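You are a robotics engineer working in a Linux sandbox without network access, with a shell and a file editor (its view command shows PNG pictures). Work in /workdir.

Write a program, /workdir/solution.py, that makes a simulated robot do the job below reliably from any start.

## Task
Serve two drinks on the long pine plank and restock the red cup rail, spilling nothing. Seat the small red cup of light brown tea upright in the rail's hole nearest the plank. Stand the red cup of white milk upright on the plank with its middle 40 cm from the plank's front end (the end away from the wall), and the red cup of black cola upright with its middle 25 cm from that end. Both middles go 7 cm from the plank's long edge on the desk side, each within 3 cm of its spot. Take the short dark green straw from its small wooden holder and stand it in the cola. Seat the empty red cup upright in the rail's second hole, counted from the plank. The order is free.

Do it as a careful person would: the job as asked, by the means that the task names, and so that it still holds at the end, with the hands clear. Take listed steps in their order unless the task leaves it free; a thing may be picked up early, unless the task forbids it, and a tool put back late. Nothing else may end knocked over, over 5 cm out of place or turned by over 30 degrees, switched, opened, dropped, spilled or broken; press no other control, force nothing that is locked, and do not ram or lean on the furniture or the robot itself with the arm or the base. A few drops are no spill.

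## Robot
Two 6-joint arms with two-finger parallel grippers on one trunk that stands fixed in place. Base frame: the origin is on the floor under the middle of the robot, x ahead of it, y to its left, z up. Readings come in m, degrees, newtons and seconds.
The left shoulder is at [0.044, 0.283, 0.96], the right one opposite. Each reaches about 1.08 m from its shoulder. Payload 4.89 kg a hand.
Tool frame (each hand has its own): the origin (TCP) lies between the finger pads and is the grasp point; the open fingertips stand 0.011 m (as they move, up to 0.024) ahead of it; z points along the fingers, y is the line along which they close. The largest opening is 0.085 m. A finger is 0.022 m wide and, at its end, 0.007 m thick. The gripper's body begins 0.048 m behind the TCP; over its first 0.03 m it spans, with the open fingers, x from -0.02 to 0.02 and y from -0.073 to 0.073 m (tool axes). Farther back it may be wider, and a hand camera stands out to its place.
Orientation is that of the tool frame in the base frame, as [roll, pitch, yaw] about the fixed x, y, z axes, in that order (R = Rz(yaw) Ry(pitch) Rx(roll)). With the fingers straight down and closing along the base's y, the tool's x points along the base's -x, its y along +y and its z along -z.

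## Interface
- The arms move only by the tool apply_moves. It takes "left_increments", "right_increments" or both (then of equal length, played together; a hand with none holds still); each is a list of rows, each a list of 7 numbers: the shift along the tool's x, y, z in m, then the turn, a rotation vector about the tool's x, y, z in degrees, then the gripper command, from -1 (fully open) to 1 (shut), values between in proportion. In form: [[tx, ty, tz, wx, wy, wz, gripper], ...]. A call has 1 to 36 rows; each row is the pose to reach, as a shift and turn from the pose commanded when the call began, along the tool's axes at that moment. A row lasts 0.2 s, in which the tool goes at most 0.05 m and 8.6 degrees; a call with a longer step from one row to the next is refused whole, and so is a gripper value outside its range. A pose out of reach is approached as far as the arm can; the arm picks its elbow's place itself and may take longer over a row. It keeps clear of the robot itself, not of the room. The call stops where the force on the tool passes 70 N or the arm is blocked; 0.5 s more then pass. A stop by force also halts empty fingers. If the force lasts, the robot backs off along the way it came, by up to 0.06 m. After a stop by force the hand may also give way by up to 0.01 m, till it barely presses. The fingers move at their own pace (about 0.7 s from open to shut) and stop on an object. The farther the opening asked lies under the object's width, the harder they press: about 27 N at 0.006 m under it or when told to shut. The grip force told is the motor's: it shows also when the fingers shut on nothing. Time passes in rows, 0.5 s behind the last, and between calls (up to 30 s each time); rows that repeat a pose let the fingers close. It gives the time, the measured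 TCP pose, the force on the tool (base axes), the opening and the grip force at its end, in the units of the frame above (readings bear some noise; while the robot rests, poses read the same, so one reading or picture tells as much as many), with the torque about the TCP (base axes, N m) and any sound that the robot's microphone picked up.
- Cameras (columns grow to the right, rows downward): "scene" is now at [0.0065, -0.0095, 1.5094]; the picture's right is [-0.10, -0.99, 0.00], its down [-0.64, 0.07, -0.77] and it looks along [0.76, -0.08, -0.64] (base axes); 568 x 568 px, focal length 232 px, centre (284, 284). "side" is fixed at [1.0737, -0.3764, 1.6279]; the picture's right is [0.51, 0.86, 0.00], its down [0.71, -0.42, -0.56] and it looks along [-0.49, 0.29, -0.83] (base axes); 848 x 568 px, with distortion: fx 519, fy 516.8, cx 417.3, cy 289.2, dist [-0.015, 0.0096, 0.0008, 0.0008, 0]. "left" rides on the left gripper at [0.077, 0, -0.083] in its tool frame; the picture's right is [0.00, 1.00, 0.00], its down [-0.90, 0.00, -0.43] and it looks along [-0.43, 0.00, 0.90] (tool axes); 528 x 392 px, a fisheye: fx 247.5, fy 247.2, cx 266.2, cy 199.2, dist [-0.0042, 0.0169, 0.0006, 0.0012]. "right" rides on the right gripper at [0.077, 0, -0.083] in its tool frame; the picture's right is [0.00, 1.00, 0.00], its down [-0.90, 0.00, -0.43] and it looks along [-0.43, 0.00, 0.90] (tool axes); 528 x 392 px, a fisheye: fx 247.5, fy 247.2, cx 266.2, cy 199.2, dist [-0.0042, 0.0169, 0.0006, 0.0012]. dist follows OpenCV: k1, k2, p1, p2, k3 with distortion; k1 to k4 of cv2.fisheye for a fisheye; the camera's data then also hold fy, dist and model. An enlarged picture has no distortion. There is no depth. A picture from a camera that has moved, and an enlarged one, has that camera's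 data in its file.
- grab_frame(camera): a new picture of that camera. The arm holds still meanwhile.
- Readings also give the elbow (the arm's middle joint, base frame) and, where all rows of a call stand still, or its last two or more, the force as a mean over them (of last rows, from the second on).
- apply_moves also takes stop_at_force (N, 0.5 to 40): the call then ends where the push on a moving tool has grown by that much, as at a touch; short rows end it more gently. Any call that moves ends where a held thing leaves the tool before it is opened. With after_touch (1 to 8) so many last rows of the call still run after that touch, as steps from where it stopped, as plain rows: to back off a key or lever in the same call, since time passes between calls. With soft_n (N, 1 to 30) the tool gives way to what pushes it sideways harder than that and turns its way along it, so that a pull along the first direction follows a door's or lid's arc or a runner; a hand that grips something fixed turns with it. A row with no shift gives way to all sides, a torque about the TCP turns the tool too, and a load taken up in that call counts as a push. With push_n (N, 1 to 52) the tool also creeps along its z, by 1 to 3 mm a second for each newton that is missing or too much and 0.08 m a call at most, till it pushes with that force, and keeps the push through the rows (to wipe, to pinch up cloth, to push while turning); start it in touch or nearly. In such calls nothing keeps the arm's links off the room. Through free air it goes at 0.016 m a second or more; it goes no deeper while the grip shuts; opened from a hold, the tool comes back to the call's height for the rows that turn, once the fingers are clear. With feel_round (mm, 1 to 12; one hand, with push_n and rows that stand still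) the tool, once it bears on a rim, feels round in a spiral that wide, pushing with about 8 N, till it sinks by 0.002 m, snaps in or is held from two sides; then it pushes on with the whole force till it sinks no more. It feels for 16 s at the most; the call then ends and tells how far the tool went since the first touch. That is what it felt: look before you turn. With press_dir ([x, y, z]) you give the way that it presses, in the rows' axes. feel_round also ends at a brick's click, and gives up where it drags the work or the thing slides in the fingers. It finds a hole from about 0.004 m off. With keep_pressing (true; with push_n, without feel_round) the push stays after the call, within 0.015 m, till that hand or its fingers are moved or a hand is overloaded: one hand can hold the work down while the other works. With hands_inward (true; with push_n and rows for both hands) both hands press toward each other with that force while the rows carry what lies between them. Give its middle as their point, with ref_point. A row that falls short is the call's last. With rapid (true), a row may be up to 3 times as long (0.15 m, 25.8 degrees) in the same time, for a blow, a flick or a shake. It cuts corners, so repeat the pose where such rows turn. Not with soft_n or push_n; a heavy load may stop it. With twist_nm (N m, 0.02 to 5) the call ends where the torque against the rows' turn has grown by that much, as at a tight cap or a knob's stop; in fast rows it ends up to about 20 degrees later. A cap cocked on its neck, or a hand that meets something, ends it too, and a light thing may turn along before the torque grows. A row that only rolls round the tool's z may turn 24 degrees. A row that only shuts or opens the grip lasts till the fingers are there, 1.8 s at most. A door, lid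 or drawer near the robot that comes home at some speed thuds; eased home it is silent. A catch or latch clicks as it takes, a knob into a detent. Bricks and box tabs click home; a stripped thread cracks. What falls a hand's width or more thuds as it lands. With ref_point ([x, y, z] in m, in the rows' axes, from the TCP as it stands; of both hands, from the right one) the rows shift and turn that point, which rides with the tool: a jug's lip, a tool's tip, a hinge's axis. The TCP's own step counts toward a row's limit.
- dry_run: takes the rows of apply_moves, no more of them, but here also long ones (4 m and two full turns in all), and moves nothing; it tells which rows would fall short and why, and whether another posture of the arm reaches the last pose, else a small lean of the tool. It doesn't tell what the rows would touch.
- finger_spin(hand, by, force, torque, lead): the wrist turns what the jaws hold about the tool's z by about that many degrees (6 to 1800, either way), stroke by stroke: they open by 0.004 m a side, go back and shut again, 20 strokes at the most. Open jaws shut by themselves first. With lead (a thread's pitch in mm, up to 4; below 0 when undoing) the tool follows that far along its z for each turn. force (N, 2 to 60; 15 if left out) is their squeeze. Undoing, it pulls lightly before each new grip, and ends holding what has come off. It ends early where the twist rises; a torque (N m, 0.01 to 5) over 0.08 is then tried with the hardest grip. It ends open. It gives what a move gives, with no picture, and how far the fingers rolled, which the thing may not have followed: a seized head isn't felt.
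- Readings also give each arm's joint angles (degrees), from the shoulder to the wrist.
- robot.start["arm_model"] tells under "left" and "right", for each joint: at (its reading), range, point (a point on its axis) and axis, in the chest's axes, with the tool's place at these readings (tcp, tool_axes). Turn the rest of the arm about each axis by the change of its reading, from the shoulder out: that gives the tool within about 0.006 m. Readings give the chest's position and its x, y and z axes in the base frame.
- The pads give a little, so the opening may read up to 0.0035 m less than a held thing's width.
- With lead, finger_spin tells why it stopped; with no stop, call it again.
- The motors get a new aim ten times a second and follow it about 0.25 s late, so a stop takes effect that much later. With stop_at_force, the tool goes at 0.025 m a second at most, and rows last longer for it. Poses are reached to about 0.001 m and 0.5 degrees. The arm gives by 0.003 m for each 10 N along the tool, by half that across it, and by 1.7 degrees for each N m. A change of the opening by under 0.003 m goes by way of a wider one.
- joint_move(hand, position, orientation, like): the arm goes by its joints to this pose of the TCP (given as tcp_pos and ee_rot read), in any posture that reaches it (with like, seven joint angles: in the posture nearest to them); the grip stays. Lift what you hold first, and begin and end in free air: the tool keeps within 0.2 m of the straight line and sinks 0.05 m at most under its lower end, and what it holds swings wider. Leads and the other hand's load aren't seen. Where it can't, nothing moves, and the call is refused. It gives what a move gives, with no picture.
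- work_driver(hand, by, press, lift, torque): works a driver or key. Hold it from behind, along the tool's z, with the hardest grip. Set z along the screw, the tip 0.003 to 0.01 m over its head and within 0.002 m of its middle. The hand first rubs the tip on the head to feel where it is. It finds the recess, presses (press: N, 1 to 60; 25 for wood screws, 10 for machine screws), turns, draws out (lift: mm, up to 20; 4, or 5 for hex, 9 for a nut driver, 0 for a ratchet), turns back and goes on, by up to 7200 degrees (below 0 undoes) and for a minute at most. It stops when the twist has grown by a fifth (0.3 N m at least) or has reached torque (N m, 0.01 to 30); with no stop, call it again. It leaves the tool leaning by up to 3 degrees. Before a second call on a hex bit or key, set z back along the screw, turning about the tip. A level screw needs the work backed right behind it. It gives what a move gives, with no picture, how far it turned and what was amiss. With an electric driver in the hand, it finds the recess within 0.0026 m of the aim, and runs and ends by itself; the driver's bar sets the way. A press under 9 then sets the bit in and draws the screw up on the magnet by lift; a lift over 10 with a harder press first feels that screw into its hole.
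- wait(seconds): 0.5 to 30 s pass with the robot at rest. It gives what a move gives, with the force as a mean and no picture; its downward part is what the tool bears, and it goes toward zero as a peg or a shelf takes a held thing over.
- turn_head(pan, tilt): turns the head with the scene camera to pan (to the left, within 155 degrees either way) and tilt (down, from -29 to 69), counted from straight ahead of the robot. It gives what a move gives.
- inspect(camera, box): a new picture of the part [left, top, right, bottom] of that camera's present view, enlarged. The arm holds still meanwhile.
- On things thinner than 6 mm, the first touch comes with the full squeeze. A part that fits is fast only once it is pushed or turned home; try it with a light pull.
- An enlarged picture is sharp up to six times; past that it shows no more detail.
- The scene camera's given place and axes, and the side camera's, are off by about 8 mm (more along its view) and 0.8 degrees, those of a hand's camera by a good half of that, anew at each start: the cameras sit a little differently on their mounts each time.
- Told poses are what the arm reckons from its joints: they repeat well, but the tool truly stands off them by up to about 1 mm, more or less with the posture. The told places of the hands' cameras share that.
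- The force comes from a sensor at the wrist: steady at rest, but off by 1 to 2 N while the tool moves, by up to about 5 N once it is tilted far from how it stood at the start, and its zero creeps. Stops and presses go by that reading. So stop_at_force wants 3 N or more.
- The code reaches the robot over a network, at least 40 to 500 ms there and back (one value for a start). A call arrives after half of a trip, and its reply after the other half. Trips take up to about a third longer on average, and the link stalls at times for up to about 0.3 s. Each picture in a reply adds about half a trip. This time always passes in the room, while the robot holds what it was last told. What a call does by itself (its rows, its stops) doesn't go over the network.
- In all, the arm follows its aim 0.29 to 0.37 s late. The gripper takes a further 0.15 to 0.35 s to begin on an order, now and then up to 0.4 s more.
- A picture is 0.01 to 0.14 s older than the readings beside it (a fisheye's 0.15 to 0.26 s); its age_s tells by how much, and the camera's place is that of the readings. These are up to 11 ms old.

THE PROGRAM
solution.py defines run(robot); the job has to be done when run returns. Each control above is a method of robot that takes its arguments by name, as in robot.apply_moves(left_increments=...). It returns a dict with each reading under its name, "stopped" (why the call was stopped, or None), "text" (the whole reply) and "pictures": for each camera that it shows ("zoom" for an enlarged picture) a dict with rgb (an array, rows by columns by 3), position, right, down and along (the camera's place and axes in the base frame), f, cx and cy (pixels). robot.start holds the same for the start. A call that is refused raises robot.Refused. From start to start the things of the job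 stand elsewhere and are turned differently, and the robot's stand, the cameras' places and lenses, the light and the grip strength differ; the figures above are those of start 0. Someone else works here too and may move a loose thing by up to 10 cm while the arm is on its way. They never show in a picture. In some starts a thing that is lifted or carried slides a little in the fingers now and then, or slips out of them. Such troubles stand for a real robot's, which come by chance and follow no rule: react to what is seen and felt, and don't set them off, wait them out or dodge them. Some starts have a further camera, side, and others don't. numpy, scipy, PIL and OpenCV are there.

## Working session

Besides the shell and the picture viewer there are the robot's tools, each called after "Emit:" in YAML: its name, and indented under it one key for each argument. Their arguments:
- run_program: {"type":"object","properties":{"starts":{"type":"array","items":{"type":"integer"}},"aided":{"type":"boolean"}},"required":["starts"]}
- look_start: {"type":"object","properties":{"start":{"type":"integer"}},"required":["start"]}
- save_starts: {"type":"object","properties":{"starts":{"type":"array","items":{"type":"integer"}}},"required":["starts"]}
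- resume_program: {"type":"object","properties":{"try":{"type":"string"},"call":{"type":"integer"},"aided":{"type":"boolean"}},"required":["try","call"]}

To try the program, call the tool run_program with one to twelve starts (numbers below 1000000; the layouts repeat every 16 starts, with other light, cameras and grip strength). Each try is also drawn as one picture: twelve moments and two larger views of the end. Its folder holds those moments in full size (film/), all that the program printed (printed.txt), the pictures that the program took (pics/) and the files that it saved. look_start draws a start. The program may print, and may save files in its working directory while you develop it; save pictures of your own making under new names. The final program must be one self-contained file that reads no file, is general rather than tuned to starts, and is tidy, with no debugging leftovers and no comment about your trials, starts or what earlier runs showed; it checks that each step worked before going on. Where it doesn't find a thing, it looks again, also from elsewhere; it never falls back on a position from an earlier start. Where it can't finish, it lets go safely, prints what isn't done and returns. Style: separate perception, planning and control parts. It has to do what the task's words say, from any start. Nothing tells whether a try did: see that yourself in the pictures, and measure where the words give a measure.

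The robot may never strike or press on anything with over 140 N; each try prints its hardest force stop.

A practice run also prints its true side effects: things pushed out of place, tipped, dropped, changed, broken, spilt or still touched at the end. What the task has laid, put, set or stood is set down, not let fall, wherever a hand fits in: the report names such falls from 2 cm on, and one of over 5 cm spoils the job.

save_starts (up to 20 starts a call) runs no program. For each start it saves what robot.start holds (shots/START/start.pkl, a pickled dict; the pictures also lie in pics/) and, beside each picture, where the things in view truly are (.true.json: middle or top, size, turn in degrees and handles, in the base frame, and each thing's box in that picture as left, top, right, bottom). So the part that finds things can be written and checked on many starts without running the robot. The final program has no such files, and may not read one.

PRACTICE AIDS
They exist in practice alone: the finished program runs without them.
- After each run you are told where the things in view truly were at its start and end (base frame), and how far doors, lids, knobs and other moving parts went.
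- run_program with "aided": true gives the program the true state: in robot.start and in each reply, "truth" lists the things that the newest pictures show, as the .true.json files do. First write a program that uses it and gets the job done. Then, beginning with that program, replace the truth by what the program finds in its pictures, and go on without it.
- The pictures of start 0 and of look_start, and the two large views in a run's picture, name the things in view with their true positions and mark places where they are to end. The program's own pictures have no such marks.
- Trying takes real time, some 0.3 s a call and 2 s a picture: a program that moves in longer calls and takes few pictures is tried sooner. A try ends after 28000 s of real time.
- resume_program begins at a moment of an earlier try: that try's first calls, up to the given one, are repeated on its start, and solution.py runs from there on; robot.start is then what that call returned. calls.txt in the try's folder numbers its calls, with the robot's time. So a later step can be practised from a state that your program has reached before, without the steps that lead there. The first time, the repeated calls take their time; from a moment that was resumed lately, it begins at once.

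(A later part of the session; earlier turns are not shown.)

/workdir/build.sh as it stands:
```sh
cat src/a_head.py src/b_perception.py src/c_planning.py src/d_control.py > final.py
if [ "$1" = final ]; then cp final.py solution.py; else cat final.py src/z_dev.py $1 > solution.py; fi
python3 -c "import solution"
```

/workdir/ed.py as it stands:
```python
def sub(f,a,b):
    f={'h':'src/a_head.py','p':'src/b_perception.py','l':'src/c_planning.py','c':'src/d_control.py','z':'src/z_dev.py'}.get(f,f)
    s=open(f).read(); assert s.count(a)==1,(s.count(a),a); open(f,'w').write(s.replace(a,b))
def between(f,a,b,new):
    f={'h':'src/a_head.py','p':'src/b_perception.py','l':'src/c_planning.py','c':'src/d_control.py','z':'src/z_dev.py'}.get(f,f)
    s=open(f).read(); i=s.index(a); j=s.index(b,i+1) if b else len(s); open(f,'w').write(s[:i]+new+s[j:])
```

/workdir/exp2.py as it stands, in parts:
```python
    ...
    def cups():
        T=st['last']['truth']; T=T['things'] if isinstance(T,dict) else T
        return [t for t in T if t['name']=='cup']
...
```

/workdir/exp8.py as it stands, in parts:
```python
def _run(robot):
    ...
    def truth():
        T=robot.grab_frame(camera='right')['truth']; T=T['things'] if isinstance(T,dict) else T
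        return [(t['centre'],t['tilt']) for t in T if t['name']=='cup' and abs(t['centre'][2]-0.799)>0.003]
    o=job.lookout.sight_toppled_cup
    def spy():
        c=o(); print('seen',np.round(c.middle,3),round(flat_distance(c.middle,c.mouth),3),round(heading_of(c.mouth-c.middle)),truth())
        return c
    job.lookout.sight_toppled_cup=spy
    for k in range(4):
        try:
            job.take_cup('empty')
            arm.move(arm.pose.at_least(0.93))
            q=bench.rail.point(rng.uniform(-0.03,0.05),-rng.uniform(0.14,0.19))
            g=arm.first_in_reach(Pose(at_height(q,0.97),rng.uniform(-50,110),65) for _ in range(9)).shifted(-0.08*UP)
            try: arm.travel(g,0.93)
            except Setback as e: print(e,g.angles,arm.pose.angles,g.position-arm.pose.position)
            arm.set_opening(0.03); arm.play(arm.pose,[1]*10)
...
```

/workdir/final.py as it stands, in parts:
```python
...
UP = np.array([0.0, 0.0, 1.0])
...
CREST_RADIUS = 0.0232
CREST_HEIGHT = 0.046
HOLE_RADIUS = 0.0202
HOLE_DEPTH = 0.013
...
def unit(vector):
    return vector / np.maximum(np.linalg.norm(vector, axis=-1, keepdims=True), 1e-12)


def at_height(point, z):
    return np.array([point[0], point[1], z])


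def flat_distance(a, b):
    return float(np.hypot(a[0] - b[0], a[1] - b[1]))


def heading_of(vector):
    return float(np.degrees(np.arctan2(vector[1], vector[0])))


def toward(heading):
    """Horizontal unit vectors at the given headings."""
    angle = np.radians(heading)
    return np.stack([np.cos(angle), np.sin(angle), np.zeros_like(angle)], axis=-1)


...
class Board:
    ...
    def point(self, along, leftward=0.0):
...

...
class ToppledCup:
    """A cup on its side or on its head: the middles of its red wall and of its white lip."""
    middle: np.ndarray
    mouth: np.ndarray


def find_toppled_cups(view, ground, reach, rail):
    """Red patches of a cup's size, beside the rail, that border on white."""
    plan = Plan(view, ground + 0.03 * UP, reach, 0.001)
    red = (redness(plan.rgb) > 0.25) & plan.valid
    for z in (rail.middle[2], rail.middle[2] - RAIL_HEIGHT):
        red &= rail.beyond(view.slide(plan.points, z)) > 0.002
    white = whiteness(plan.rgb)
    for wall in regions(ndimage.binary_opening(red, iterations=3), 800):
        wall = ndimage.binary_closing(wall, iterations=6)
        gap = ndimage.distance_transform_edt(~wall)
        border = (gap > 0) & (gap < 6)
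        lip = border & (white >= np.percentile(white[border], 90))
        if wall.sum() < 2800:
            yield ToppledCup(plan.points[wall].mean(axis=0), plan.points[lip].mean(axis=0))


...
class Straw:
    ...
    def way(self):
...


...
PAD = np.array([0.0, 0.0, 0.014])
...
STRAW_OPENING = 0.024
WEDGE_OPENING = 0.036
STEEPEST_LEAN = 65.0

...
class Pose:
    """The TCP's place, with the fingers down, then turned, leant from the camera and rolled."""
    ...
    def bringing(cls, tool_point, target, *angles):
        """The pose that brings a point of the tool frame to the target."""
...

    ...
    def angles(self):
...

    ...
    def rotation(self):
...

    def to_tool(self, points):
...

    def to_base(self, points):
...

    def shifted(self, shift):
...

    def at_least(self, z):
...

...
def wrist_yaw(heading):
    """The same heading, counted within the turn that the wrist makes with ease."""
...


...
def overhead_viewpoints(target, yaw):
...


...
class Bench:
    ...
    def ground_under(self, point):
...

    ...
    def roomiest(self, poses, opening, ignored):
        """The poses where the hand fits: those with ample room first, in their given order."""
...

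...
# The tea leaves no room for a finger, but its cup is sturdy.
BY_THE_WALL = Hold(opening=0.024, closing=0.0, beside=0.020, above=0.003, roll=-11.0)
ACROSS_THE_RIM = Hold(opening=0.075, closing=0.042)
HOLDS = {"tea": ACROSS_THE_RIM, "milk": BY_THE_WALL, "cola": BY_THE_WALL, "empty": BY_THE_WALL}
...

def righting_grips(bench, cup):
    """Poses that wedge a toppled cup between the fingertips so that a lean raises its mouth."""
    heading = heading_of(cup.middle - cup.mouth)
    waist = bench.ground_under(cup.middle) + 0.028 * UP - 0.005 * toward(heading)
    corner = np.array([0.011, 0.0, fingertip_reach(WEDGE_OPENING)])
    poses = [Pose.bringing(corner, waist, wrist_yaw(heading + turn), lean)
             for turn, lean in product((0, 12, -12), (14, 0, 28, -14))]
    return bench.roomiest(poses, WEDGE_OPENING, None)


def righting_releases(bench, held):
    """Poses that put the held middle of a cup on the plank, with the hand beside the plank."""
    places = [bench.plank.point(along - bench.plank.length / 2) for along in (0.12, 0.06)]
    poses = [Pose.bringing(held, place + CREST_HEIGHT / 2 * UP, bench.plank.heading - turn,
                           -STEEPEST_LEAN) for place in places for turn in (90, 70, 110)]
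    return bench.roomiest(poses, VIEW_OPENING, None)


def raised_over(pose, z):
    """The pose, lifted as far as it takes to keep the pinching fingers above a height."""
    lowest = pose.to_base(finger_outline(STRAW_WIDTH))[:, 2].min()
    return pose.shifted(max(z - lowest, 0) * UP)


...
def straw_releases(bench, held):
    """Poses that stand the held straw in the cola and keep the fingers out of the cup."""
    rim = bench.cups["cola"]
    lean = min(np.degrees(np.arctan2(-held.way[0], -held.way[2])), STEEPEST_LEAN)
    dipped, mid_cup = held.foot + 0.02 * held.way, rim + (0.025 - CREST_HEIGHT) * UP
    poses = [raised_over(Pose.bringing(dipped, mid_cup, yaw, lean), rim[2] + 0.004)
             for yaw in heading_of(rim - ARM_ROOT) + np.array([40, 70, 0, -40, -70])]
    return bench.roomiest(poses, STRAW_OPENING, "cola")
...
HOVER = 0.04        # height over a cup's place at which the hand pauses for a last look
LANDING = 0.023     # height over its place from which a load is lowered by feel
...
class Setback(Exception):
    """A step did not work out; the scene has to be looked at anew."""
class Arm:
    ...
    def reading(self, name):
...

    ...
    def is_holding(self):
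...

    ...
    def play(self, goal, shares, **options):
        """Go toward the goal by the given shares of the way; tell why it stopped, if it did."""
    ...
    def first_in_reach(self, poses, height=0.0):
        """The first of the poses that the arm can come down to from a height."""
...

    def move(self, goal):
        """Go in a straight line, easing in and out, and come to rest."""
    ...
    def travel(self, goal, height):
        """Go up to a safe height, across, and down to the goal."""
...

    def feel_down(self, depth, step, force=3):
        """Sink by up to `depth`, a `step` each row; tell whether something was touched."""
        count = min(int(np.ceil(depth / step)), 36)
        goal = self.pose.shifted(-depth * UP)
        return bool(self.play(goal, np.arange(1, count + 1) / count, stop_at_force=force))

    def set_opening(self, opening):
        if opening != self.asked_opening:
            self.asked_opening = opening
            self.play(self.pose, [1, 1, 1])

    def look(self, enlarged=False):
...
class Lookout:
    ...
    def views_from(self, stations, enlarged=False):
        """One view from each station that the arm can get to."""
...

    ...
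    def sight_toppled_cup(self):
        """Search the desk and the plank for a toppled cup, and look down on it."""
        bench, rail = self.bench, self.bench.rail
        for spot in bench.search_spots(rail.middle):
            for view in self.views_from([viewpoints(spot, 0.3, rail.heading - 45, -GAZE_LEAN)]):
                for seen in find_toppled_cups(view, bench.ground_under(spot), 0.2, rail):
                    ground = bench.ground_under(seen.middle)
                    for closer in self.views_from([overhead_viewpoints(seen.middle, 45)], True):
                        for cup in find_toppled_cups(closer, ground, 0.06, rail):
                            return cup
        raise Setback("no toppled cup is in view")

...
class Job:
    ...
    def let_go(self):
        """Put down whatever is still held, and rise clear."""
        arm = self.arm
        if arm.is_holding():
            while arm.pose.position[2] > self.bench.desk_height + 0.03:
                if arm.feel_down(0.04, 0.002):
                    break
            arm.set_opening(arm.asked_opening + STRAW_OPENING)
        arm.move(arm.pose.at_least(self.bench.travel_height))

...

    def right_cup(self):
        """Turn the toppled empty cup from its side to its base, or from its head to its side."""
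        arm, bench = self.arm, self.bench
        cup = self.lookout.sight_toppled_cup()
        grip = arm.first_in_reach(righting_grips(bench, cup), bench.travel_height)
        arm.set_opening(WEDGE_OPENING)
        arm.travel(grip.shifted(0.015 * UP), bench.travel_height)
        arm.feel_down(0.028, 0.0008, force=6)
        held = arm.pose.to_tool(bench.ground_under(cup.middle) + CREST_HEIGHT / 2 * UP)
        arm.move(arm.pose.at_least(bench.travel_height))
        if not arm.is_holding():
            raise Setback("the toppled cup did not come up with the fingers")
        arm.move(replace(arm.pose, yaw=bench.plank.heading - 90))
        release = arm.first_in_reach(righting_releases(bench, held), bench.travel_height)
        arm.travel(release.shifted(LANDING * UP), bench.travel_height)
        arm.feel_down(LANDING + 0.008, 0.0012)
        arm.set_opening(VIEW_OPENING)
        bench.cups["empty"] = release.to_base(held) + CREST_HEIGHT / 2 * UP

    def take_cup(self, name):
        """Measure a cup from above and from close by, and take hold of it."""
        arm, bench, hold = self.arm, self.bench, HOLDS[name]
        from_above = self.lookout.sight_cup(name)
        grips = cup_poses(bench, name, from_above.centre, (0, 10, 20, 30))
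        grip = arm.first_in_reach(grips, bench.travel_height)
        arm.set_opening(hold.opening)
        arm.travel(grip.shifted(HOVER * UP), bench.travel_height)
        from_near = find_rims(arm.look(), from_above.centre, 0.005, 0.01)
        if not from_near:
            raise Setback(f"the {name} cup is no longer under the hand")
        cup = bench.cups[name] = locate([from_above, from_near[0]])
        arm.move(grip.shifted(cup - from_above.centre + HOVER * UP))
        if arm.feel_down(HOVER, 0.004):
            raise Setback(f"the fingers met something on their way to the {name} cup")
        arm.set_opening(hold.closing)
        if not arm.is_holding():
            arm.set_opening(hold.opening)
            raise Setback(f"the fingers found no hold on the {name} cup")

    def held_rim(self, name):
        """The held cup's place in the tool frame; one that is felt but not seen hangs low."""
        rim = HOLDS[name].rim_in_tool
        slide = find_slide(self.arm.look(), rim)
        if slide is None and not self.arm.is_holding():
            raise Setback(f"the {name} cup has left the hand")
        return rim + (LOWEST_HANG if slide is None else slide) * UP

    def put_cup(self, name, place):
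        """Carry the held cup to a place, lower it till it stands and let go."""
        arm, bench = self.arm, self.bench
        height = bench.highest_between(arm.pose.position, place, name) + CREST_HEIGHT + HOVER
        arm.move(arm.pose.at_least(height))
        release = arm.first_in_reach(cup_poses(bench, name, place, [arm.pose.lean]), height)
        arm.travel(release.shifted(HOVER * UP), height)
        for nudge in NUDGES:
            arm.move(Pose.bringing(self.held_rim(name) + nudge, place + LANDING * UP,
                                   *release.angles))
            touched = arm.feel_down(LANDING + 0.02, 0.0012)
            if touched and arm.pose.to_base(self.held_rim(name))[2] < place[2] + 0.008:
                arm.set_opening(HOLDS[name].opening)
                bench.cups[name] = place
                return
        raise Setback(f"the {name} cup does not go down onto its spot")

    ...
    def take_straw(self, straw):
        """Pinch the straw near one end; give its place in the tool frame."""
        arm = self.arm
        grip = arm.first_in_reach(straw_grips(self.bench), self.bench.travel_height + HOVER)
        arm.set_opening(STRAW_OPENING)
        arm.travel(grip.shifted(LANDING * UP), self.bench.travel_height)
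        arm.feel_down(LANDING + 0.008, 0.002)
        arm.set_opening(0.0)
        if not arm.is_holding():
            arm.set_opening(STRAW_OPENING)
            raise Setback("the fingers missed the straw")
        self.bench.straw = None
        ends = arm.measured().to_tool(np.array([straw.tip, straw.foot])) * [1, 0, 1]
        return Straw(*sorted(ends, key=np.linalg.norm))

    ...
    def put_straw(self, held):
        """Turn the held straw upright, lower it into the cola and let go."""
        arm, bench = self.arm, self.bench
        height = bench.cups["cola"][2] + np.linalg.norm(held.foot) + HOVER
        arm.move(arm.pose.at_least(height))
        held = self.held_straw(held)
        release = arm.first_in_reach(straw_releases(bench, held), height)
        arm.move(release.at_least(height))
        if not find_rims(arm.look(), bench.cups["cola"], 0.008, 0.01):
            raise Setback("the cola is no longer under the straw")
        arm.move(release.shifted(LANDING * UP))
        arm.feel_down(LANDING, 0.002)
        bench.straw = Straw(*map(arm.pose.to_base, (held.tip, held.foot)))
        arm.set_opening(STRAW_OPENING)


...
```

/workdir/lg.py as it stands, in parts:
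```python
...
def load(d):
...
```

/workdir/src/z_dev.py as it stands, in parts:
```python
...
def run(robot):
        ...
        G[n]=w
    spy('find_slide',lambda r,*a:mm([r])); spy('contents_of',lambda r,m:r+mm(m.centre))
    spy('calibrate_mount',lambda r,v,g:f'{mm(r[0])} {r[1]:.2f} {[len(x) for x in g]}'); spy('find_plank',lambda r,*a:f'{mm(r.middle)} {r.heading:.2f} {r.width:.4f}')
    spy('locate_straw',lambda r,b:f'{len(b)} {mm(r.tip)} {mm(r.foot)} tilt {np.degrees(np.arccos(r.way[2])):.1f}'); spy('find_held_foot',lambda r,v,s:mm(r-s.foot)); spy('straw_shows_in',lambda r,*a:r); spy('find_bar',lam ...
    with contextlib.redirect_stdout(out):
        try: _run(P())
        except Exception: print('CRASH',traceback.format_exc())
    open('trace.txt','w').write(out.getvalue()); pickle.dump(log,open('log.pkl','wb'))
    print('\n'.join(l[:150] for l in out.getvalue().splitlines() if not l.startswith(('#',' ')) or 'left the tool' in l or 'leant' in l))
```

Emit:
run_program:
  starts: [1,108,111,3]
  aided: true

```text
start 1: the program ran to its end; ended at 200 s after 195 calls; force stops 0; side effects: cup was dropped, not set down; picture: runs/032_start1/film.png
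truly, at the start (base frame, m): blue-marked cup middle [0.649, -0.148, 0.832], turned 139.0 degrees; fourth cup rail hole top [0.567, -0.065, 0.775], turned -90.0 degrees; cup middle [0.569, 0.028, 0.799], turned 10.0 degrees; serving plank top [0.8, -0.18, 0.808], turned -90.0 degrees; cup middle [0.563, 0.116, 0.799], turned -40.0 degrees; short stirring straw middle [0.671, 0.225, 0.791], turned -50.0 degrees; cup middle [0.754, 0.077, 0.774], turned -37.0 degrees; third cup rail hole top [0.569, 0.028, 0.775], turned -90.0 degrees; straw holder middle [0.668, 0.229, 0.764], turned -50.0 degrees; barrel connector middle [0.892, 0.298, 0.755], turned -115.0 degrees; usb connector middle [0.888, 0.253, 0.755], turned -74.0 degrees
truly, at the end (base frame, m): blue-marked cup middle [0.567, -0.067, 0.799], turned 140.0 degrees; fourth cup rail hole top [0.567, -0.065, 0.775], turned -90.0 degrees; cup middle [0.569, 0.028, 0.799], turned 10.0 degrees; serving plank top [0.8, -0.18, 0.808], turned -90.0 degrees; cup middle [0.563, 0.116, 0.799], turned -40.0 degrees; short stirring straw middle [0.671, 0.225, 0.791], turned -50.0 degrees; cup middle [0.758, 0.214, 0.77], turned 42.0 degrees; third cup rail hole top [0.569, 0.028, 0.775], turned -90.0 degrees; measuring spoon middle [1.144, -0.119, 0.859], turned 86.0 degrees; spoon rest middle [1.142, -0.171, 0.834], turned -107.0 degrees; tripod head knob middle [1.073, -0.332, 0.803], turned to 0.0 degrees (shut 0.0, open 270.0); tripod head middle [1.085, -0.374, 0.815], turned -94.0 degrees; tripod head plate middle [1.096, -0.395, 0.833], turned to 0.0 degrees (shut 0.0, open 180.0); foam bowl middle [1.16, -0.006, 0.773], turned -90.0 degrees
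truly, parts that move: tripod head knob turns from 0 (shut) to 270 (open) degrees: 0 at the start, 0 to 0 on the way, 0 at the end; tripod head plate turns from 0 (shut) to 180 (open) degrees: 0 at the start, 0 to 0 on the way, 0 at the end
drop 0 the empty cup is no longer under the hand
DROPPED [([0.758, 0.214, 0.77], 79)]
seen [0.758 0.208 0.779] 0.022 128 [([0.758, 0.214, 0.77], 79)]
Setback: no clear pose is in reach.
drop 2 the empty cup is not standing anywhere in view

start 108: the program ran to its end; ended at 147 s after 95 calls; force stops 0; side effects: none; picture: runs/032_start108/film.png
truly, at the start (base frame, m): blue-marked cup middle [0.587, -0.209, 0.832], turned -142.0 degrees; fourth cup rail hole top [0.517, -0.065, 0.775], turned -90.0 degrees; cup middle [0.519, 0.028, 0.799], turned 10.0 degrees; serving plank top [0.75, -0.18, 0.808], turned -90.0 degrees; cup middle [0.513, 0.116, 0.799], turned -40.0 degrees; short stirring straw middle [0.621, 0.225, 0.791], turned -50.0 degrees; cup middle [0.68, 0.082, 0.774], turned 46.0 degrees; third cup rail hole top [0.519, 0.028, 0.775], turned -90.0 degrees; straw holder middle [0.618, 0.229, 0.764], turned -50.0 degrees
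truly, at the end (base frame, m): blue-marked cup middle [0.517, -0.066, 0.799], turned -142.0 degrees; fourth cup rail hole top [0.517, -0.065, 0.775], turned -90.0 degrees; cup middle [0.519, 0.028, 0.799], turned 10.0 degrees; serving plank top [0.75, -0.18, 0.808], turned -90.0 degrees; cup middle [0.513, 0.116, 0.799], turned -40.0 degrees; short stirring straw middle [0.621, 0.225, 0.791], turned -50.0 degrees; cup middle [0.758, 0.09, 0.77], turned 7.0 degrees; third cup rail hole top [0.519, 0.028, 0.775], turned -90.0 degrees; straw holder middle [0.618, 0.229, 0.764], turned -50.0 degrees; usb connector middle [0.838, 0.253, 0.755], turned -74.0 degrees; barrel connector middle [0.842, 0.298, 0.755], turned -115.0 degrees; glass bowl middle [1.065, 0.203, 0.793], turned -90.0 degrees; foam bowl middle [1.11, -0.006, 0.773], turned -90.0 degrees
truly, parts that move: tripod head knob turns from 0 (shut) to 270 (open) degrees: 0 at the start, 0 to 0 on the way, 0 at the end; tripod head plate turns from 0 (shut) to 180 (open) degrees: 0 at the start, 0 to 0 on the way, 0 at the end
drop 0 the hand did not get where it was sent

start 111: the program ran to its end; ended at 308 s after 203 calls; force stops 0; side effects: cup broken; picture: runs/032_start111/film.png
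truly, at the start (base frame, m): blue-marked cup middle [0.542, -0.143, 0.832], turned 74.0 degrees; fourth cup rail hole top [0.467, -0.065, 0.775], turned -90.0 degrees; cup middle [0.469, 0.028, 0.799], turned 10.0 degrees; serving plank top [0.7, -0.18, 0.808], turned -90.0 degrees; cup middle [0.463, 0.116, 0.799], turned -40.0 degrees; short stirring straw middle [0.571, 0.225, 0.791], turned -50.0 degrees; cup middle [0.68, 0.07, 0.774], turned -90.0 degrees; third cup rail hole top [0.469, 0.028, 0.775], turned -90.0 degrees; straw holder middle [0.568, 0.229, 0.764], turned -50.0 degrees; usb connector middle [0.788, 0.253, 0.755], turned -74.0 degrees; barrel connector middle [0.792, 0.298, 0.755], turned -115.0 degrees
truly, at the end (base frame, m): blue-marked cup middle [0.467, -0.065, 0.799], turned 74.0 degrees; fourth cup rail hole top [0.467, -0.065, 0.775], turned -90.0 degrees; cup middle [0.469, 0.028, 0.799], turned 10.0 degrees; serving plank top [0.7, -0.18, 0.808], turned -90.0 degrees; cup middle [0.463, 0.116, 0.799], turned -40.0 degrees; short stirring straw middle [0.571, 0.225, 0.791], turned -50.0 degrees; cup middle [0.521, -0.174, 0.832], turned -152.0 degrees; third cup rail hole top [0.469, 0.028, 0.775], turned -90.0 degrees; straw holder middle [0.568, 0.229, 0.764], turned -50.0 degrees; barrel connector middle [0.792, 0.298, 0.755], turned -115.0 degrees; usb connector middle [0.788, 0.253, 0.755], turned -74.0 degrees
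truly, parts that move: tripod head knob turns from 0 (shut) to 270 (open) degrees: 0 at the start, 0 to 0 on the way, 0 at the end; tripod head plate turns from 0 (shut) to 180 (open) degrees: 0 at the start, 0 to 0 on the way, 0 at the end
DROPPED [([0.703, 0.022, 0.77], 79)]
seen [0.702 0.025 0.781] 0.022 -79 [([0.703, 0.022, 0.77], 79)]
#115 190s _run>right_cup>move (546.7 -166.4 928.1) w36.3 f0.0 F[-0.7, 1.0, 0.3] J[-9, 13, 0, 122, 124, 37, 75] STOP stopped in row 14 (right hand): th
AFTER 0 0 [([0.627, -0.01, 0.768], 80)]
seen [ 0.627 -0.007  0.781] 0.022 -110 [([0.627, -0.01, 0.768], 80)]
#145 261s _run>right_cup>feel_down (521.7 -196.8 831.4) w36.7 f2.9 F[-1.2, 0.9, 0.5] J[-16, 26, 0, 128, 123, 29, 55] STOP stopped in row 23 (right han
AFTER 0 1 [([0.521, -0.174, 0.832], 0)]
drop 1 the empty cup is not standing anywhere in view

start 3: the program ran to its end; ended at 237 s after 163 calls; force stops 0; side effects: cup was dropped, not set down; picture: runs/032_start3/film.png
truly, at the start (base frame, m): blue-marked cup middle [0.543, -0.176, 0.832], turned 10.0 degrees; fourth cup rail hole top [0.467, -0.065, 0.775], turned -90.0 degrees; cup middle [0.469, 0.028, 0.799], turned 10.0 degrees; serving plank top [0.7, -0.18, 0.808], turned -90.0 degrees; cup middle [0.463, 0.116, 0.799], turned -40.0 degrees; short stirring straw middle [0.571, 0.225, 0.791], turned -50.0 degrees; cup middle [0.643, 0.068, 0.774], turned -80.0 degrees; third cup rail hole top [0.469, 0.028, 0.775], turned -90.0 degrees; straw holder middle [0.568, 0.229, 0.764], turned -50.0 degrees; tripod head knob middle [0.973, -0.332, 0.803], turned to 0.0 degrees (shut 0.0, open 270.0); tripod head plate middle [0.996, -0.395, 0.833], turned to 0.0 degrees (shut 0.0, open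 180.0); usb connector middle [0.788, 0.253, 0.755], turned -74.0 degrees; tripod head middle [0.985, -0.374, 0.815], turned -94.0 degrees; barrel connector middle [0.792, 0.298, 0.755], turned -115.0 degrees
truly, at the end (base frame, m): blue-marked cup middle [0.467, -0.066, 0.799], turned 11.0 degrees; fourth cup rail hole top [0.467, -0.065, 0.775], turned -90.0 degrees; cup middle [0.469, 0.028, 0.799], turned 10.0 degrees; serving plank top [0.7, -0.18, 0.808], turned -90.0 degrees; cup middle [0.463, 0.116, 0.799], turned -40.0 degrees; short stirring straw middle [0.571, 0.225, 0.791], turned -50.0 degrees; cup middle [0.719, 0.13, 0.77], turned -123.0 degrees; third cup rail hole top [0.469, 0.028, 0.775], turned -90.0 degrees; measuring spoon middle [1.044, -0.119, 0.859], turned 86.0 degrees; spoon rest middle [1.042, -0.171, 0.834], turned -107.0 degrees; tripod head knob middle [0.973, -0.332, 0.803], turned to 0.0 degrees (shut 0.0, open 270.0); tripod head middle [0.985, -0.374, 0.815], turned -94.0 degrees; tripod head plate middle [0.996, -0.395, 0.833], turned to 0.0 degrees (shut 0.0, open 180.0); foam bowl middle [1.06, -0.006, 0.773], turned -90.0 degrees; dowel middle [1.073, -0.282, 0.79], turned -112.0 degrees
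truly, parts that move: tripod head knob turns from 0 (shut) to 270 (open) degrees: 0 at the start, 0 to 0 on the way, 0 at the end; tripod head plate turns from 0 (shut) to 180 (open) degrees: 0 at the start, 0 to 0 on the way, 0 at the end
DROPPED [([0.722, 0.131, 0.77], 79)]
seen [0.721 0.128 0.78 ] 0.023 103 [([0.722, 0.131, 0.77], 79)]
Setback: the toppled cup did not come up with the fingers.
drop 1 the empty cup is not standing anywhere in view
```

```bash
cd /workdir && grep -v "pic\|dry" runs/032_start111/trace.txt | sed -n '/DROPPED/,/AFTER 0 1/p' | grep -v sight_topp | cut -c1-230; echo; grep -v "pic\|dry" runs/032_start3/trace.txt | sed -n '/DROPPED/,/Setback/p' | grep -v sight_topp| cut -c1-230; echo; tail -12 runs/032_start108/trace.txt | cut -c1-250; echo;  sed -n '/DROPPED/,/Setback/p' runs/032_start1/trace.txt | tail -14 | cut -c1-200; sed -n '/AFTER 0 1/,$p' runs/032_start111/trace.txt | head -20 | cut -c1-160
```

```text
DROPPED [([0.703, 0.022, 0.77], 79)]
seen [0.702 0.025 0.781] 0.022 -79 [([0.703, 0.022, 0.77], 79)]
#106 158s _run>right_cup>set_opening (739.3 64.0 903.3) w36.1 f0.1 F[0.2, 0.4, 0.5] J[27, 64, 0, 23, 76, 93, -17]  
#107 160s _run>right_cup>move (739.3 64.1 926.8) w36.1 f0.2 F[-0.2, 0.6, -0.2] J[27, 65, 0, 18, 72, 93, -17]  
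#108 164s _run>right_cup>move (701.8 25.9 927.2) w36.1 f0.1 F[-0.2, 0.9, -0.2] J[20, 40, 0, 68, 111, 76, -79]  
#109 166s _run>right_cup>move (702.1 25.8 818.7) w36.1 f0.1 F[-0.2, 0.6, 0.4] J[20, 47, 0, 73, 123, 76, -79]  
#110 174s _run>right_cup>feel_down (701.8 25.9 792.8) w37.2 f6.1 F[-0.2, 0.4, 1.0] J[20, 48, 0, 74, 125, 76, -79] STOP stopped in row 35 (right hand): the force on the tool changed by as mu 
#111 177s _run>right_cup>move (701.9 25.9 927.0) w37.2 f6.2 F[-0.1, 0.5, -0.3] J[20, 40, 0, 68, 111, 76, -79]  
#112 182s _run>right_cup>move>move (702.1 25.5 927.3) w37.2 f5.5 F[-0.3, 0.0, -0.1] J[26, 37, 0, 75, 126, 94, 20]  
#113 186s _run>right_cup>move (702.1 26.2 927.0) w37.2 f6.0 F[-0.2, 0.1, -0.2] J[28, 48, 0, 51, 93, 102, 119]  
#115 190s _run>right_cup>move (546.7 -166.4 928.1) w36.3 f0.0 F[-0.7, 1.0, 0.3] J[-9, 13, 0, 122, 124, 37, 75] STOP stopped in row 14 (right hand): the held thing left the tool; the comm EXTRA [('heard', 'crack')]
#116 192s _run>right_cup>move (522.0 -198.2 926.4) w36.3 f0.0 F[-0.9, 0.8, 0.3] J[-16, 13, 0, 125, 107, 29, 55]  
#117 194s _run>right_cup>move (521.7 -198.1 855.5) w36.3 f0.0 F[-1.4, 0.6, 1.1] J[-16, 22, 0, 127, 119, 29, 54]  
#118 200s _run>right_cup>feel_down (521.7 -198.0 827.7) w36.3 f0.0 F[-1.2, 0.5, 1.2] J[-16, 27, 0, 128, 123, 29, 54] STOP stopped in row 26 (right hand): the force on the tool changed by as mu 
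#119 202s _run>right_cup>set_opening (521.7 -198.0 827.7) w75.7 f0.0 F[-1.0, 0.3, 0.7] J[-16, 27, 0, 128, 123, 29, 54]  
#121 204s _run>move (521.6 -198.3 926.7) w75.7 f0.0 F[-0.9, 0.5, -0.2] J[-16, 13, 0, 125, 106, 29, 54]  
#122 211s _run>move (562.9 -138.4 975.6) w75.7 f0.1 F[-0.2, 0.0, -0.1] J[18, 19, 0, 89, 98, 95, -26]  
AFTER 0 0 [([0.627, -0.01, 0.768], 80)]
seen [ 0.627 -0.007  0.781] 0.022 -110 [([0.627, -0.01, 0.768], 80)]
#135 223s _run>right_cup>set_opening (665.1 33.5 903.5) w36.3 f0.1 F[-0.3, 0.3, 0.0] J[27, 47, 0, 54, 90, 93, -16]  
#136 225s _run>right_cup>move (665.0 33.7 927.0) w36.3 f0.0 F[-0.1, -0.1, -0.9] J[27, 47, 0, 52, 88, 93, -16]  
#137 227s _run>right_cup>move (627.0 -7.6 927.4) w36.3 f0.0 F[-0.2, 0.3, 0.0] J[21, 27, 0, 91, 128, 79, -48]  
#138 230s _run>right_cup>move (626.9 -7.0 818.9) w36.3 f0.0 F[-0.3, 0.2, 0.5] J[21, 36, 0, 96, 141, 79, -48]  
#139 239s _run>right_cup>feel_down (627.0 -7.0 791.0) w39.6 f2.3 F[-0.6, 0.3, 0.6] J[21, 39, 0, 96, 144, 79, -48]  
#140 242s _run>right_cup>move (626.9 -7.4 927.4) w37.2 f4.8 F[-0.1, -0.2, -0.3] J[21, 27, 0, 91, 128, 79, -48]  
#141 249s _run>right_cup>move (627.0 -7.0 927.1) w37.2 f4.3 F[-0.2, 0.1, -0.1] J[29, 36, 0, 72, 102, 102, 119]  
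#143 253s _run>right_cup>move (522.2 -197.0 926.8) w37.2 f4.3 F[-0.9, 0.9, 0.4] J[-16, 13, 0, 125, 106, 29, 55]  
#144 256s _run>right_cup>move (522.0 -197.0 855.4) w37.2 f4.7 F[-1.2, 0.5, 0.7] J[-16, 22, 0, 127, 119, 29, 55]  
#145 261s _run>right_cup>feel_down (521.7 -196.8 831.4) w36.7 f2.9 F[-1.2, 0.9, 0.5] J[-16, 26, 0, 128, 123, 29, 55] STOP stopped in row 23 (right hand): the held thing left the tool; the comm 
#146 262s _run>right_cup>set_opening (521.8 -196.9 831.3) w75.7 f0.0 F[-1.1, 0.5, 0.6] J[-16, 26, 0, 128, 123, 29, 55]  
#148 265s _run>move (522.2 -197.1 927.2) w75.7 f0.2 F[-1.3, 0.5, -0.1] J[-16, 13, 0, 125, 106, 29, 55]  
#149 272s _run>move (562.7 -139.5 976.0) w75.7 f0.0 F[0.1, 0.0, -0.2] J[18, 19, 0, 89, 98, 95, -26]  
AFTER 0 1 [([0.521, -0.174, 0.832], 0)]

DROPPED [([0.722, 0.131, 0.77], 79)]
  TEXT ['right hand out of reach, approached as far as the arm can: row 1 (row 1: joint 3 at its end (1 is at the shoulder); short by 0.004 m and 0.0 degrees)']
seen [0.721 0.128 0.78 ] 0.023 103 [([0.722, 0.131, 0.77], 79)]
#112 178s _run>right_cup>set_opening (742.2 145.3 912.7) w36.0 f0.0 F[-0.3, 0.4, -0.2] J[30, 64, 0, 24, 88, 89, -8]  
#113 179s _run>right_cup>move (742.3 145.4 927.3) w36.0 f0.1 F[0.1, 0.1, -0.9] J[30, 64, 0, 21, 86, 89, -8]  
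#114 185s _run>right_cup>move (721.1 127.6 927.3) w36.0 f0.0 F[0.3, -0.1, -0.4] J[34, 65, 0, 20, 80, 102, 112]  
#115 188s _run>right_cup>move (721.1 127.2 818.7) w36.0 f0.0 F[0.2, 0.1, -0.3] J[34, 66, 0, 33, 94, 102, 112]  
#116 193s _run>right_cup>feel_down (720.8 127.4 804.3) w36.0 f0.5 F[0.2, -0.4, 0.9] J[34, 67, 0, 34, 96, 102, 112] STOP stopped in row 24 (right hand): the force on the tool changed by as mu 
#117 196s _run>right_cup>move (721.7 127.6 926.5) w36.0 f0.1 F[0.1, 0.0, -0.6] J[34, 65, 0, 20, 80, 102, 112]  
Setback: the toppled cup did not come up with the fingers.

#87 134s _run>set_opening (701.7 105.8 890.1) w30.0 f0.1 F[1.5, -0.6, -2.0] J[26, 51, 0, 94, 210, 79, -4]  
#88 137s _run (701.7 105.8 890.1) w30.0 f0.1 F[1.6, -0.3, -1.9] J[26, 51, 0, 94, 210, 79, -4]  
  dry _run>first_in_reach>can_reach right hand would fall short: row 5 (row 5: joint 3 at its end (1 is at the shoulder); short by 0.009
#91 139s _run>move (701.3 105.8 926.3) w30.0 f0.1 F[1.7, -0.5, -2.5] J[26, 47, 0, 95, 206, 79, -4]  
  TEXT ['right hand out of reach, approached as far as the arm can: row 15 (row 15: joint 3 at its end (1 is at the shoulder); short by 0.003 m and 1.0 degrees)']
#92 143s _run>move (733.5 135.6 925.5) w30.0 f0.1 F[0.2, 0.0, 0.2] J[31, 73, 0, 3, 70, 91, -10]  
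  TEXT ['right hand out of reach, approached as far as the arm can: row 2 (row 2: joint 3 at its end (1 is at the shoulder); short by 0.004 m and 1.0 degrees)']
#93 144s _run>move (733.4 134.5 925.3) w30.0 f0.1 F[-0.2, 0.2, 0.7] J[30, 72, 0, 5, 71, 91, -11]  
  TEXT ['right hand out of reach, approached as far as the arm can: row 2 (row 2: joint 3 at its end (1 is at the shoulder); short by 0.005 m and 1.0 degrees)']
#94 145s _run>move (732.3 134.8 925.3) w30.0 f0.0 F[-0.4, 0.1, 0.4] J[31, 72, 0, 3, 70, 91, -11]  
drop 0 the hand did not get where it was sent
#95 146s _run>let_go>move (732.2 134.6 925.5) w30.0 f0.0 F[-0.2, 0.0, 0.5] J[31, 73, 0, 2, 70, 91, -11]  

seen [0.758 0.208 0.779] 0.022 128 [([0.758, 0.214, 0.77], 79)]
  dry _run>right_cup>first_in_reach>can_reach right hand would fall short: row 4, 5 (row 4: joint 3 at its end (1 is at the shoulder); short by 0.
  dry _run>right_cup>first_in_reach>can_reach right hand would fall short: row 3, 4, 5 (row 3: joint 3 at its end (1 is at the shoulder); short by
  dry _run>right_cup>first_in_reach>can_reach right hand would fall short: row 4, 5 (row 4: joint 3 at its end (1 is at the shoulder); short by 0.
  dry _run>right_cup>first_in_reach>can_reach right hand would fall short: row 3, 4, 5 (row 3: joint 3 at its end (1 is at the shoulder); short by
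  dry _run>right_cup>first_in_reach>can_reach right hand would fall short: row 4, 5 (row 4: joint 3 at its end (1 is at the shoulder); short by 0.
  dry _run>right_cup>first_in_reach>can_reach right hand would fall short: row 4, 5 (row 4: joint 3 at its end (1 is at the shoulder); short by 0.
  dry _run>right_cup>first_in_reach>can_reach right hand would fall short: row 5 (row 5: joint 3 at its end (1 is at the shoulder); short by 0.007
  dry _run>right_cup>first_in_reach>can_reach right hand would fall short: row 3, 4, 5 (row 3: joint 3 at its end (1 is at the shoulder); short by
  dry _run>right_cup>first_in_reach>can_reach right hand would fall short: row 4, 5 (row 4: joint 3 at its end (1 is at the shoulder); short by 0.
  dry _run>right_cup>first_in_reach>can_reach right hand would fall short: row 3, 4, 5 (row 3: joint 3 at its end (1 is at the shoulder); short by
  dry _run>right_cup>first_in_reach>can_reach right hand would fall short: row 4, 5 (row 4: joint 3 at its end (1 is at the shoulder); short by 0.
  dry _run>right_cup>first_in_reach>can_reach right hand would fall short: row 3, 4, 5 (row 3: joint 3 at its end (1 is at the shoulder); short by
Setback: no clear pose is in reach.
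AFTER 0 1 [([0.521, -0.174, 0.832], 0)]
#153 275s take_cup>sight_cup>identify>move (521.6 -121.8 976.2) w75.7 f0.1 F[0.1, -0.4, -0.2] J[23, 13, 0, 98, 107, 101, -65]  
  pic26 _run>take_cup>sight_cup>identify
#156 278s _run>take_cup>sight_cup>move (563.0 -139.3 1056.3) w75.7 f0.1 F[-0.4, 0.0, -0.2] J[18, 16, 0, 81, 87, 95, -26]  
  pic27 _run>take_cup>sight_cup
#159 281s _run>take_cup>sight_cup>move (590.4 -134.1 992.2) w75.7 f0.1 F[0.0, 0.1, 0.1] J[17, 22, 0, 83, 94, 95, -26]  
  pic28 _run>take_cup>sight_cup
#162 284s _run>take_cup>sight_cup>move (591.1 86.1 992.3) w75.7 f0.0 F[-0.2, -0.3, -0.6] J[33, 41, 0, 52, 82, 92, -11]  
#163 286s _run>take_cup>sight_cup>move (589.5 86.5 991.2) w75.7 f0.0 F[-0.3, -0.3, -0.1] J[33, 41, 0, 52, 82, 92, -10]  
  pic29 _run>take_cup>sight_cup
#166 290s _run>take_cup>sight_cup>move (788.8 -134.5 991.0) w75.7 f0.0 F[-0.4, 0.5, 0.0] J[13, 50, 0, 37, 77, 96, -30]  
#167 291s _run>take_cup>sight_cup>move (789.7 -133.4 992.1) w75.7 f0.1 F[-0.3, 0.2, -0.3] J[13, 50, 0, 36, 77, 96, -31]  
  pic30 _run>take_cup>sight_cup
  dry take_cup>sight_cup>first_in_reach>can_reach right hand would fall short: row 3, 4, 5 (row 3: joint 3 at its end (1 is at the shoulder); short by
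  dry take_cup>sight_cup>first_in_reach>can_reach right hand would fall short: row 4, 5 (row 4: joint 3 at its end (1 is at the shoulder); short by 0.
#172 294s _run>take_cup>sight_cup>move (760.3 54.0 999.9) w75.7 f0.1 F[-0.1, 0.1, 0.0] J[25, 54, 0, 31, 85, 90, -9]  
  pic31 _run>take_cup>sight_cup
  dry take_cup>sight_cup>first_in_reach>can_reach right hand would fall short: row 3, 4, 5 (row 3: joint 3 at its end (1 is at the shoulder); short by
  dry take_cup>sight_cup>first_in_reach>can_reach right hand would fall short: row 4, 5 (row 4: joint 3 at its end (1 is at the shoulder); short by 0.
#177 298s _run>take_cup>sight_cup>move (555.9 276.5 1000.1) w75.7 f0.0 F[0.0, -0.2, -0.2] J[45, 56, 0, 25, 82, 90, -9]  
```

```bash
cd /workdir && mkdir -p bak && cp -r src bak/src_wedge && cat > /tmp/e.py <<'EOF'
import sys; sys.path.insert(0,'/workdir')
from ed import *
between('l','def righting_grips(bench, cup):','def raised_over','''def righting_grips(bench, cup):
    """Poses that reach into the mouth of a lying cup, aslant, to pinch a side of its wall."""
    mouth = bench.ground_under(cup.mouth) + CREST_RADIUS * UP
    poses = [Pose.bringing(PAD, mouth + side * BY_THE_WALL.beside * toward(cup.heading + 90),
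                           wrist_yaw(cup.heading - side * WALL_SLOPE + 180 * (lean < 0)), lean)
             for lean, side in product((45, -45, 30, -30, 16, -16), (1, -1))]
    return bench.roomiest(poses, BY_THE_WALL.opening, None)


def righting_releases(bench, middle, grip):
    """Poses that stand a cup that was picked up lying on the front part of the plank."""
    places = [bench.plank.point(along - bench.plank.length / 2) for along in (0.12, 0.06)]
    lean = grip.lean - np.copysign(90 - WALL_SLOPE, grip.lean)
    yaws = bench.plank.heading + np.copysign([90, 70, 110, 45], lean)
    poses = [Pose.bringing(middle, place + CREST_HEIGHT / 2 * UP, yaw, lean,
                           np.copysign(WALL_SLOPE, middle[1]))
             for place, yaw in product(places, yaws)]
    return bench.roomiest(poses, BY_THE_WALL.opening, None)


''')
sub('l','WEDGE_OPENING = 0.036\n','')
sub('l','roll=-11.0','roll=-WALL_SLOPE')
sub('h','HOLE_RADIUS =','WALL_SLOPE = 11.0\nHOLE_RADIUS =')
between('c','    def right_cup(self):','    def take_cup(self, name):','''    def right_cup(self):
        """Pick up the empty cup where it lies on its side, and stand it on the plank."""
        arm, bench = self.arm, self.bench
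        cup = self.lookout.sight_toppled_cup()
        grip = arm.first_in_reach(righting_grips(bench, cup), bench.travel_height)
        approach = HOVER * grip.rotation.apply(UP)
        arm.set_opening(BY_THE_WALL.opening)
        arm.travel(grip.shifted(-approach), bench.travel_height)
        self.close_on_cup("empty", approach)
        middle = grip.to_tool(bench.ground_under(cup.mouth) + 0.02 * UP
                              + CREST_HEIGHT / 2 * toward(cup.heading))
        height = bench.travel_height + HOVER
        arm.move(arm.pose.at_least(height))
        arm.move(replace(arm.pose, lean=0))
        release = arm.first_in_reach(righting_releases(bench, middle, grip), height)
        arm.travel(release.shifted(LANDING * UP), height)
        if not arm.is_holding():
            raise Setback("the toppled cup has left the hand")
        arm.feel(-(LANDING + 0.008) * UP, 0.0012)
        arm.set_opening(BY_THE_WALL.opening)
        bench.cups["empty"] = release.to_base(middle) + CREST_HEIGHT / 2 * UP

''')
between('c','        if arm.feel_down(HOVER, 0.004):','    def held_rim','''        self.close_on_cup(name, -HOVER * UP)

    def close_on_cup(self, name, approach):
        arm, hold = self.arm, HOLDS[name]
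        if arm.feel(approach, 0.004):
            raise Setback(f"the fingers met something on their way to the {name} cup")
        arm.set_opening(hold.closing)
        if not arm.is_holding():
            arm.set_opening(hold.opening)
            raise Setback(f"the fingers found no hold on the {name} cup")

''')
between('c','    def feel_down(','    def set_opening','''    def feel(self, shift, step):
        """Go by up to `shift`, a `step` each row; tell whether something was touched."""
        count = min(int(np.ceil(np.linalg.norm(shift) / step)), 36)
        shares = np.arange(1, count + 1) / count
        return bool(self.play(self.pose.shifted(shift), shares, stop_at_force=3))

''')
sub('c','arm.feel_down(0.04, 0.002)','arm.feel(-HOVER * UP, 0.002)')
sub('c','arm.feel_down(LANDING + 0.02, 0.0012)','arm.feel(-(LANDING + 0.02) * UP, 0.0012)')
sub('c','arm.feel_down(LANDING + 0.008, 0.002)','arm.feel(-(LANDING + 0.008) * UP, 0.002)')
sub('c','arm.feel_down(LANDING, 0.002)','arm.feel(-LANDING * UP, 0.002)')
sub('c','''                    ground = bench.ground_under(seen.middle)
                    for closer in self.views_from([overhead_viewpoints(seen.middle, 45)], True):''','''                    ground = bench.ground_under(seen.mouth)
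                    for closer in self.views_from([overhead_viewpoints(seen.mouth, 45)], True):''')
sub('c','find_toppled_cups(closer, ground, 0.06, rail)','find_toppled_cups(closer, ground, 0.075, rail)')
sub('p','''    """A cup on its side or on its head: the middles of its red wall and of its white lip."""
    middle: np.ndarray
    mouth: np.ndarray
''','''    """A cup on its side: the middle of its mouth, and the heading from there to its base."""
    mouth: np.ndarray
    heading: float
''')
sub('p','''            yield ToppledCup(plan.points[wall].mean(axis=0), plan.points[lip].mean(axis=0))''','''            middle = plan.points[wall].mean(axis=0)
            heading = heading_of(middle - plan.points[lip].mean(axis=0))
            yield ToppledCup(middle - 0.026 * toward(heading), heading)''')
sub('exp8.py',"print('seen',np.round(c.middle,3),round(flat_distance(c.middle,c.mouth),3),round(heading_of(c.mouth-c.middle)),truth())","print('seen',np.round(c.mouth+0.0235*toward(c.heading),3),round(c.heading),truth())")
sub('exp8.py',"(t['centre'],t['tilt']) for","(t['centre'],t['tilt'],t.get('turn')) for")
EOF
python3 /tmp/e.py; sh build.sh exp8.py; python3 - <<'EOF'
import pickle
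L=pickle.load(open('/workdir/runs/032_start3/log.pkl','rb'))
for i,l in enumerate(L):
    if 'toppled' in l['tag']:
        T=l['truth']; T=T['things'] if isinstance(T,dict) else T
        print(i,[t for t in T if t['name']=='cup' and t['tilt']>10])
EOF
```

```text
20 [{'name': 'cup', 'centre': [0.722, 0.131, 0.77], 'size': [0.049, 0.048, 0.047], 'yaw': -95.0, 'tilt': 79, 'foot_top_z': [0.74, 0.801]}]
21 [{'name': 'cup', 'centre': [0.722, 0.131, 0.77], 'size': [0.049, 0.048, 0.047], 'yaw': -95.0, 'tilt': 79, 'foot_top_z': [0.74, 0.801]}]
```

```bash
cd /workdir && cat > /tmp/e.py <<'EOF'
import sys; sys.path.insert(0,'/workdir')
from ed import *
between('l','def righting_grips(bench, cup):','def raised_over','''def uprighting(way):
    """The lean and the roll that make a direction of the tool frame point up."""
    return np.degrees([np.arctan2(-way[0], -way[2]), np.arcsin(way[1])])


def righting_grips(bench, cup):
    """Poses that reach into the mouth of a lying cup, aslant, to pinch a side of its wall."""
    inward = heading_of(-cup.way)
    poses = [Pose.bringing(PAD, cup.mouth + side * BY_THE_WALL.beside * toward(inward + 90),
                           wrist_yaw(inward - side * WALL_SLOPE + 180 * (lean < 0)), lean)
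             for lean, side in product((45, -45, 30, -30, 16, -16), (1, -1))]
    return bench.roomiest(poses, BY_THE_WALL.opening, None)


def righting_releases(bench, held):
    """Poses that stand a cup that was picked up lying on the front part of the plank."""
    places = [bench.plank.point(along - bench.plank.length / 2) for along in (0.12, 0.06)]
    lean, roll = uprighting(held.way)
    yaws = bench.plank.heading + np.copysign([90, 70, 110, 45], lean)
    poses = [Pose.bringing(held.mouth, place + CREST_HEIGHT * UP, yaw, lean, roll)
             for place, yaw in product(places, yaws)]
    return bench.roomiest(poses, BY_THE_WALL.opening, None)


''')
sub('l','lean = min(np.degrees(np.arctan2(-held.way[0], -held.way[2])), STEEPEST_LEAN)','lean = min(uprighting(held.way)[0], STEEPEST_LEAN)')
between('c','        middle = grip.to_tool(bench.ground_under','    def take_cup(self, name):','''        held = ToppledCup(grip.to_tool(cup.mouth), grip.rotation.inv().apply(cup.way))
        height = bench.travel_height + HOVER
        arm.move(arm.pose.at_least(height))
        arm.move(replace(arm.pose, yaw=0, lean=20))
        release = arm.first_in_reach(righting_releases(bench, held), height)
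        arm.travel(release.shifted(LANDING * UP), height)
        if not arm.is_holding():
            raise Setback("the toppled cup has left the hand")
        arm.feel(-(LANDING + 0.008) * UP, 0.0012)
        arm.set_opening(BY_THE_WALL.opening)
        bench.cups["empty"] = release.to_base(held.mouth)

''')
sub('p','''    """A cup on its side: the middle of its mouth, and the heading from there to its base."""
    mouth: np.ndarray
    heading: float
''','''    """A cup on its side: the middle of its mouth, and the way that the mouth faces."""
    mouth: np.ndarray
    way: np.ndarray
''')
sub('p','''            heading = heading_of(middle - plan.points[lip].mean(axis=0))
            yield ToppledCup(middle - 0.026 * toward(heading), heading)''','''            facing = unit(plan.points[lip].mean(axis=0) - middle)
            yield ToppledCup(at_height(middle + 0.026 * facing, ground[2] + CREST_RADIUS),
                             unit(facing + np.tan(np.radians(WALL_SLOPE)) * UP))''')
sub('exp8.py',"np.round(c.mouth+0.0235*toward(c.heading),3),round(c.heading)","np.round(c.mouth-0.0235*c.way,3),round(heading_of(c.way))")
sub('exp8.py',",t.get('turn')) for",") for")
sub('exp8.py',"    for k in range(4):","""    oc=job.close_on_cup
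    def cl(n,a):
        oc(n,a)
        if abs(a[2])<0.0399: print('pinched',arm.pose.angles.round(),arm.reading('gripper_width'),truth()); arm.look()
    job.close_on_cup=cl
    of=arm.feel
    def fe(s,st):
        if abs(s[2]+LANDING+0.008)<1e-6: print('hover',arm.pose.angles.round(),arm.reading('gripper_width'),truth()); arm.look()
        return of(s,st)
    arm.feel=fe
    for k in range(4):""")
sub('z',"or 'leant' in l","or 'leant' in l or 'crack' in l")
EOF
python3 /tmp/e.py; sh build.sh exp8.py
```

```text
(no output)
```

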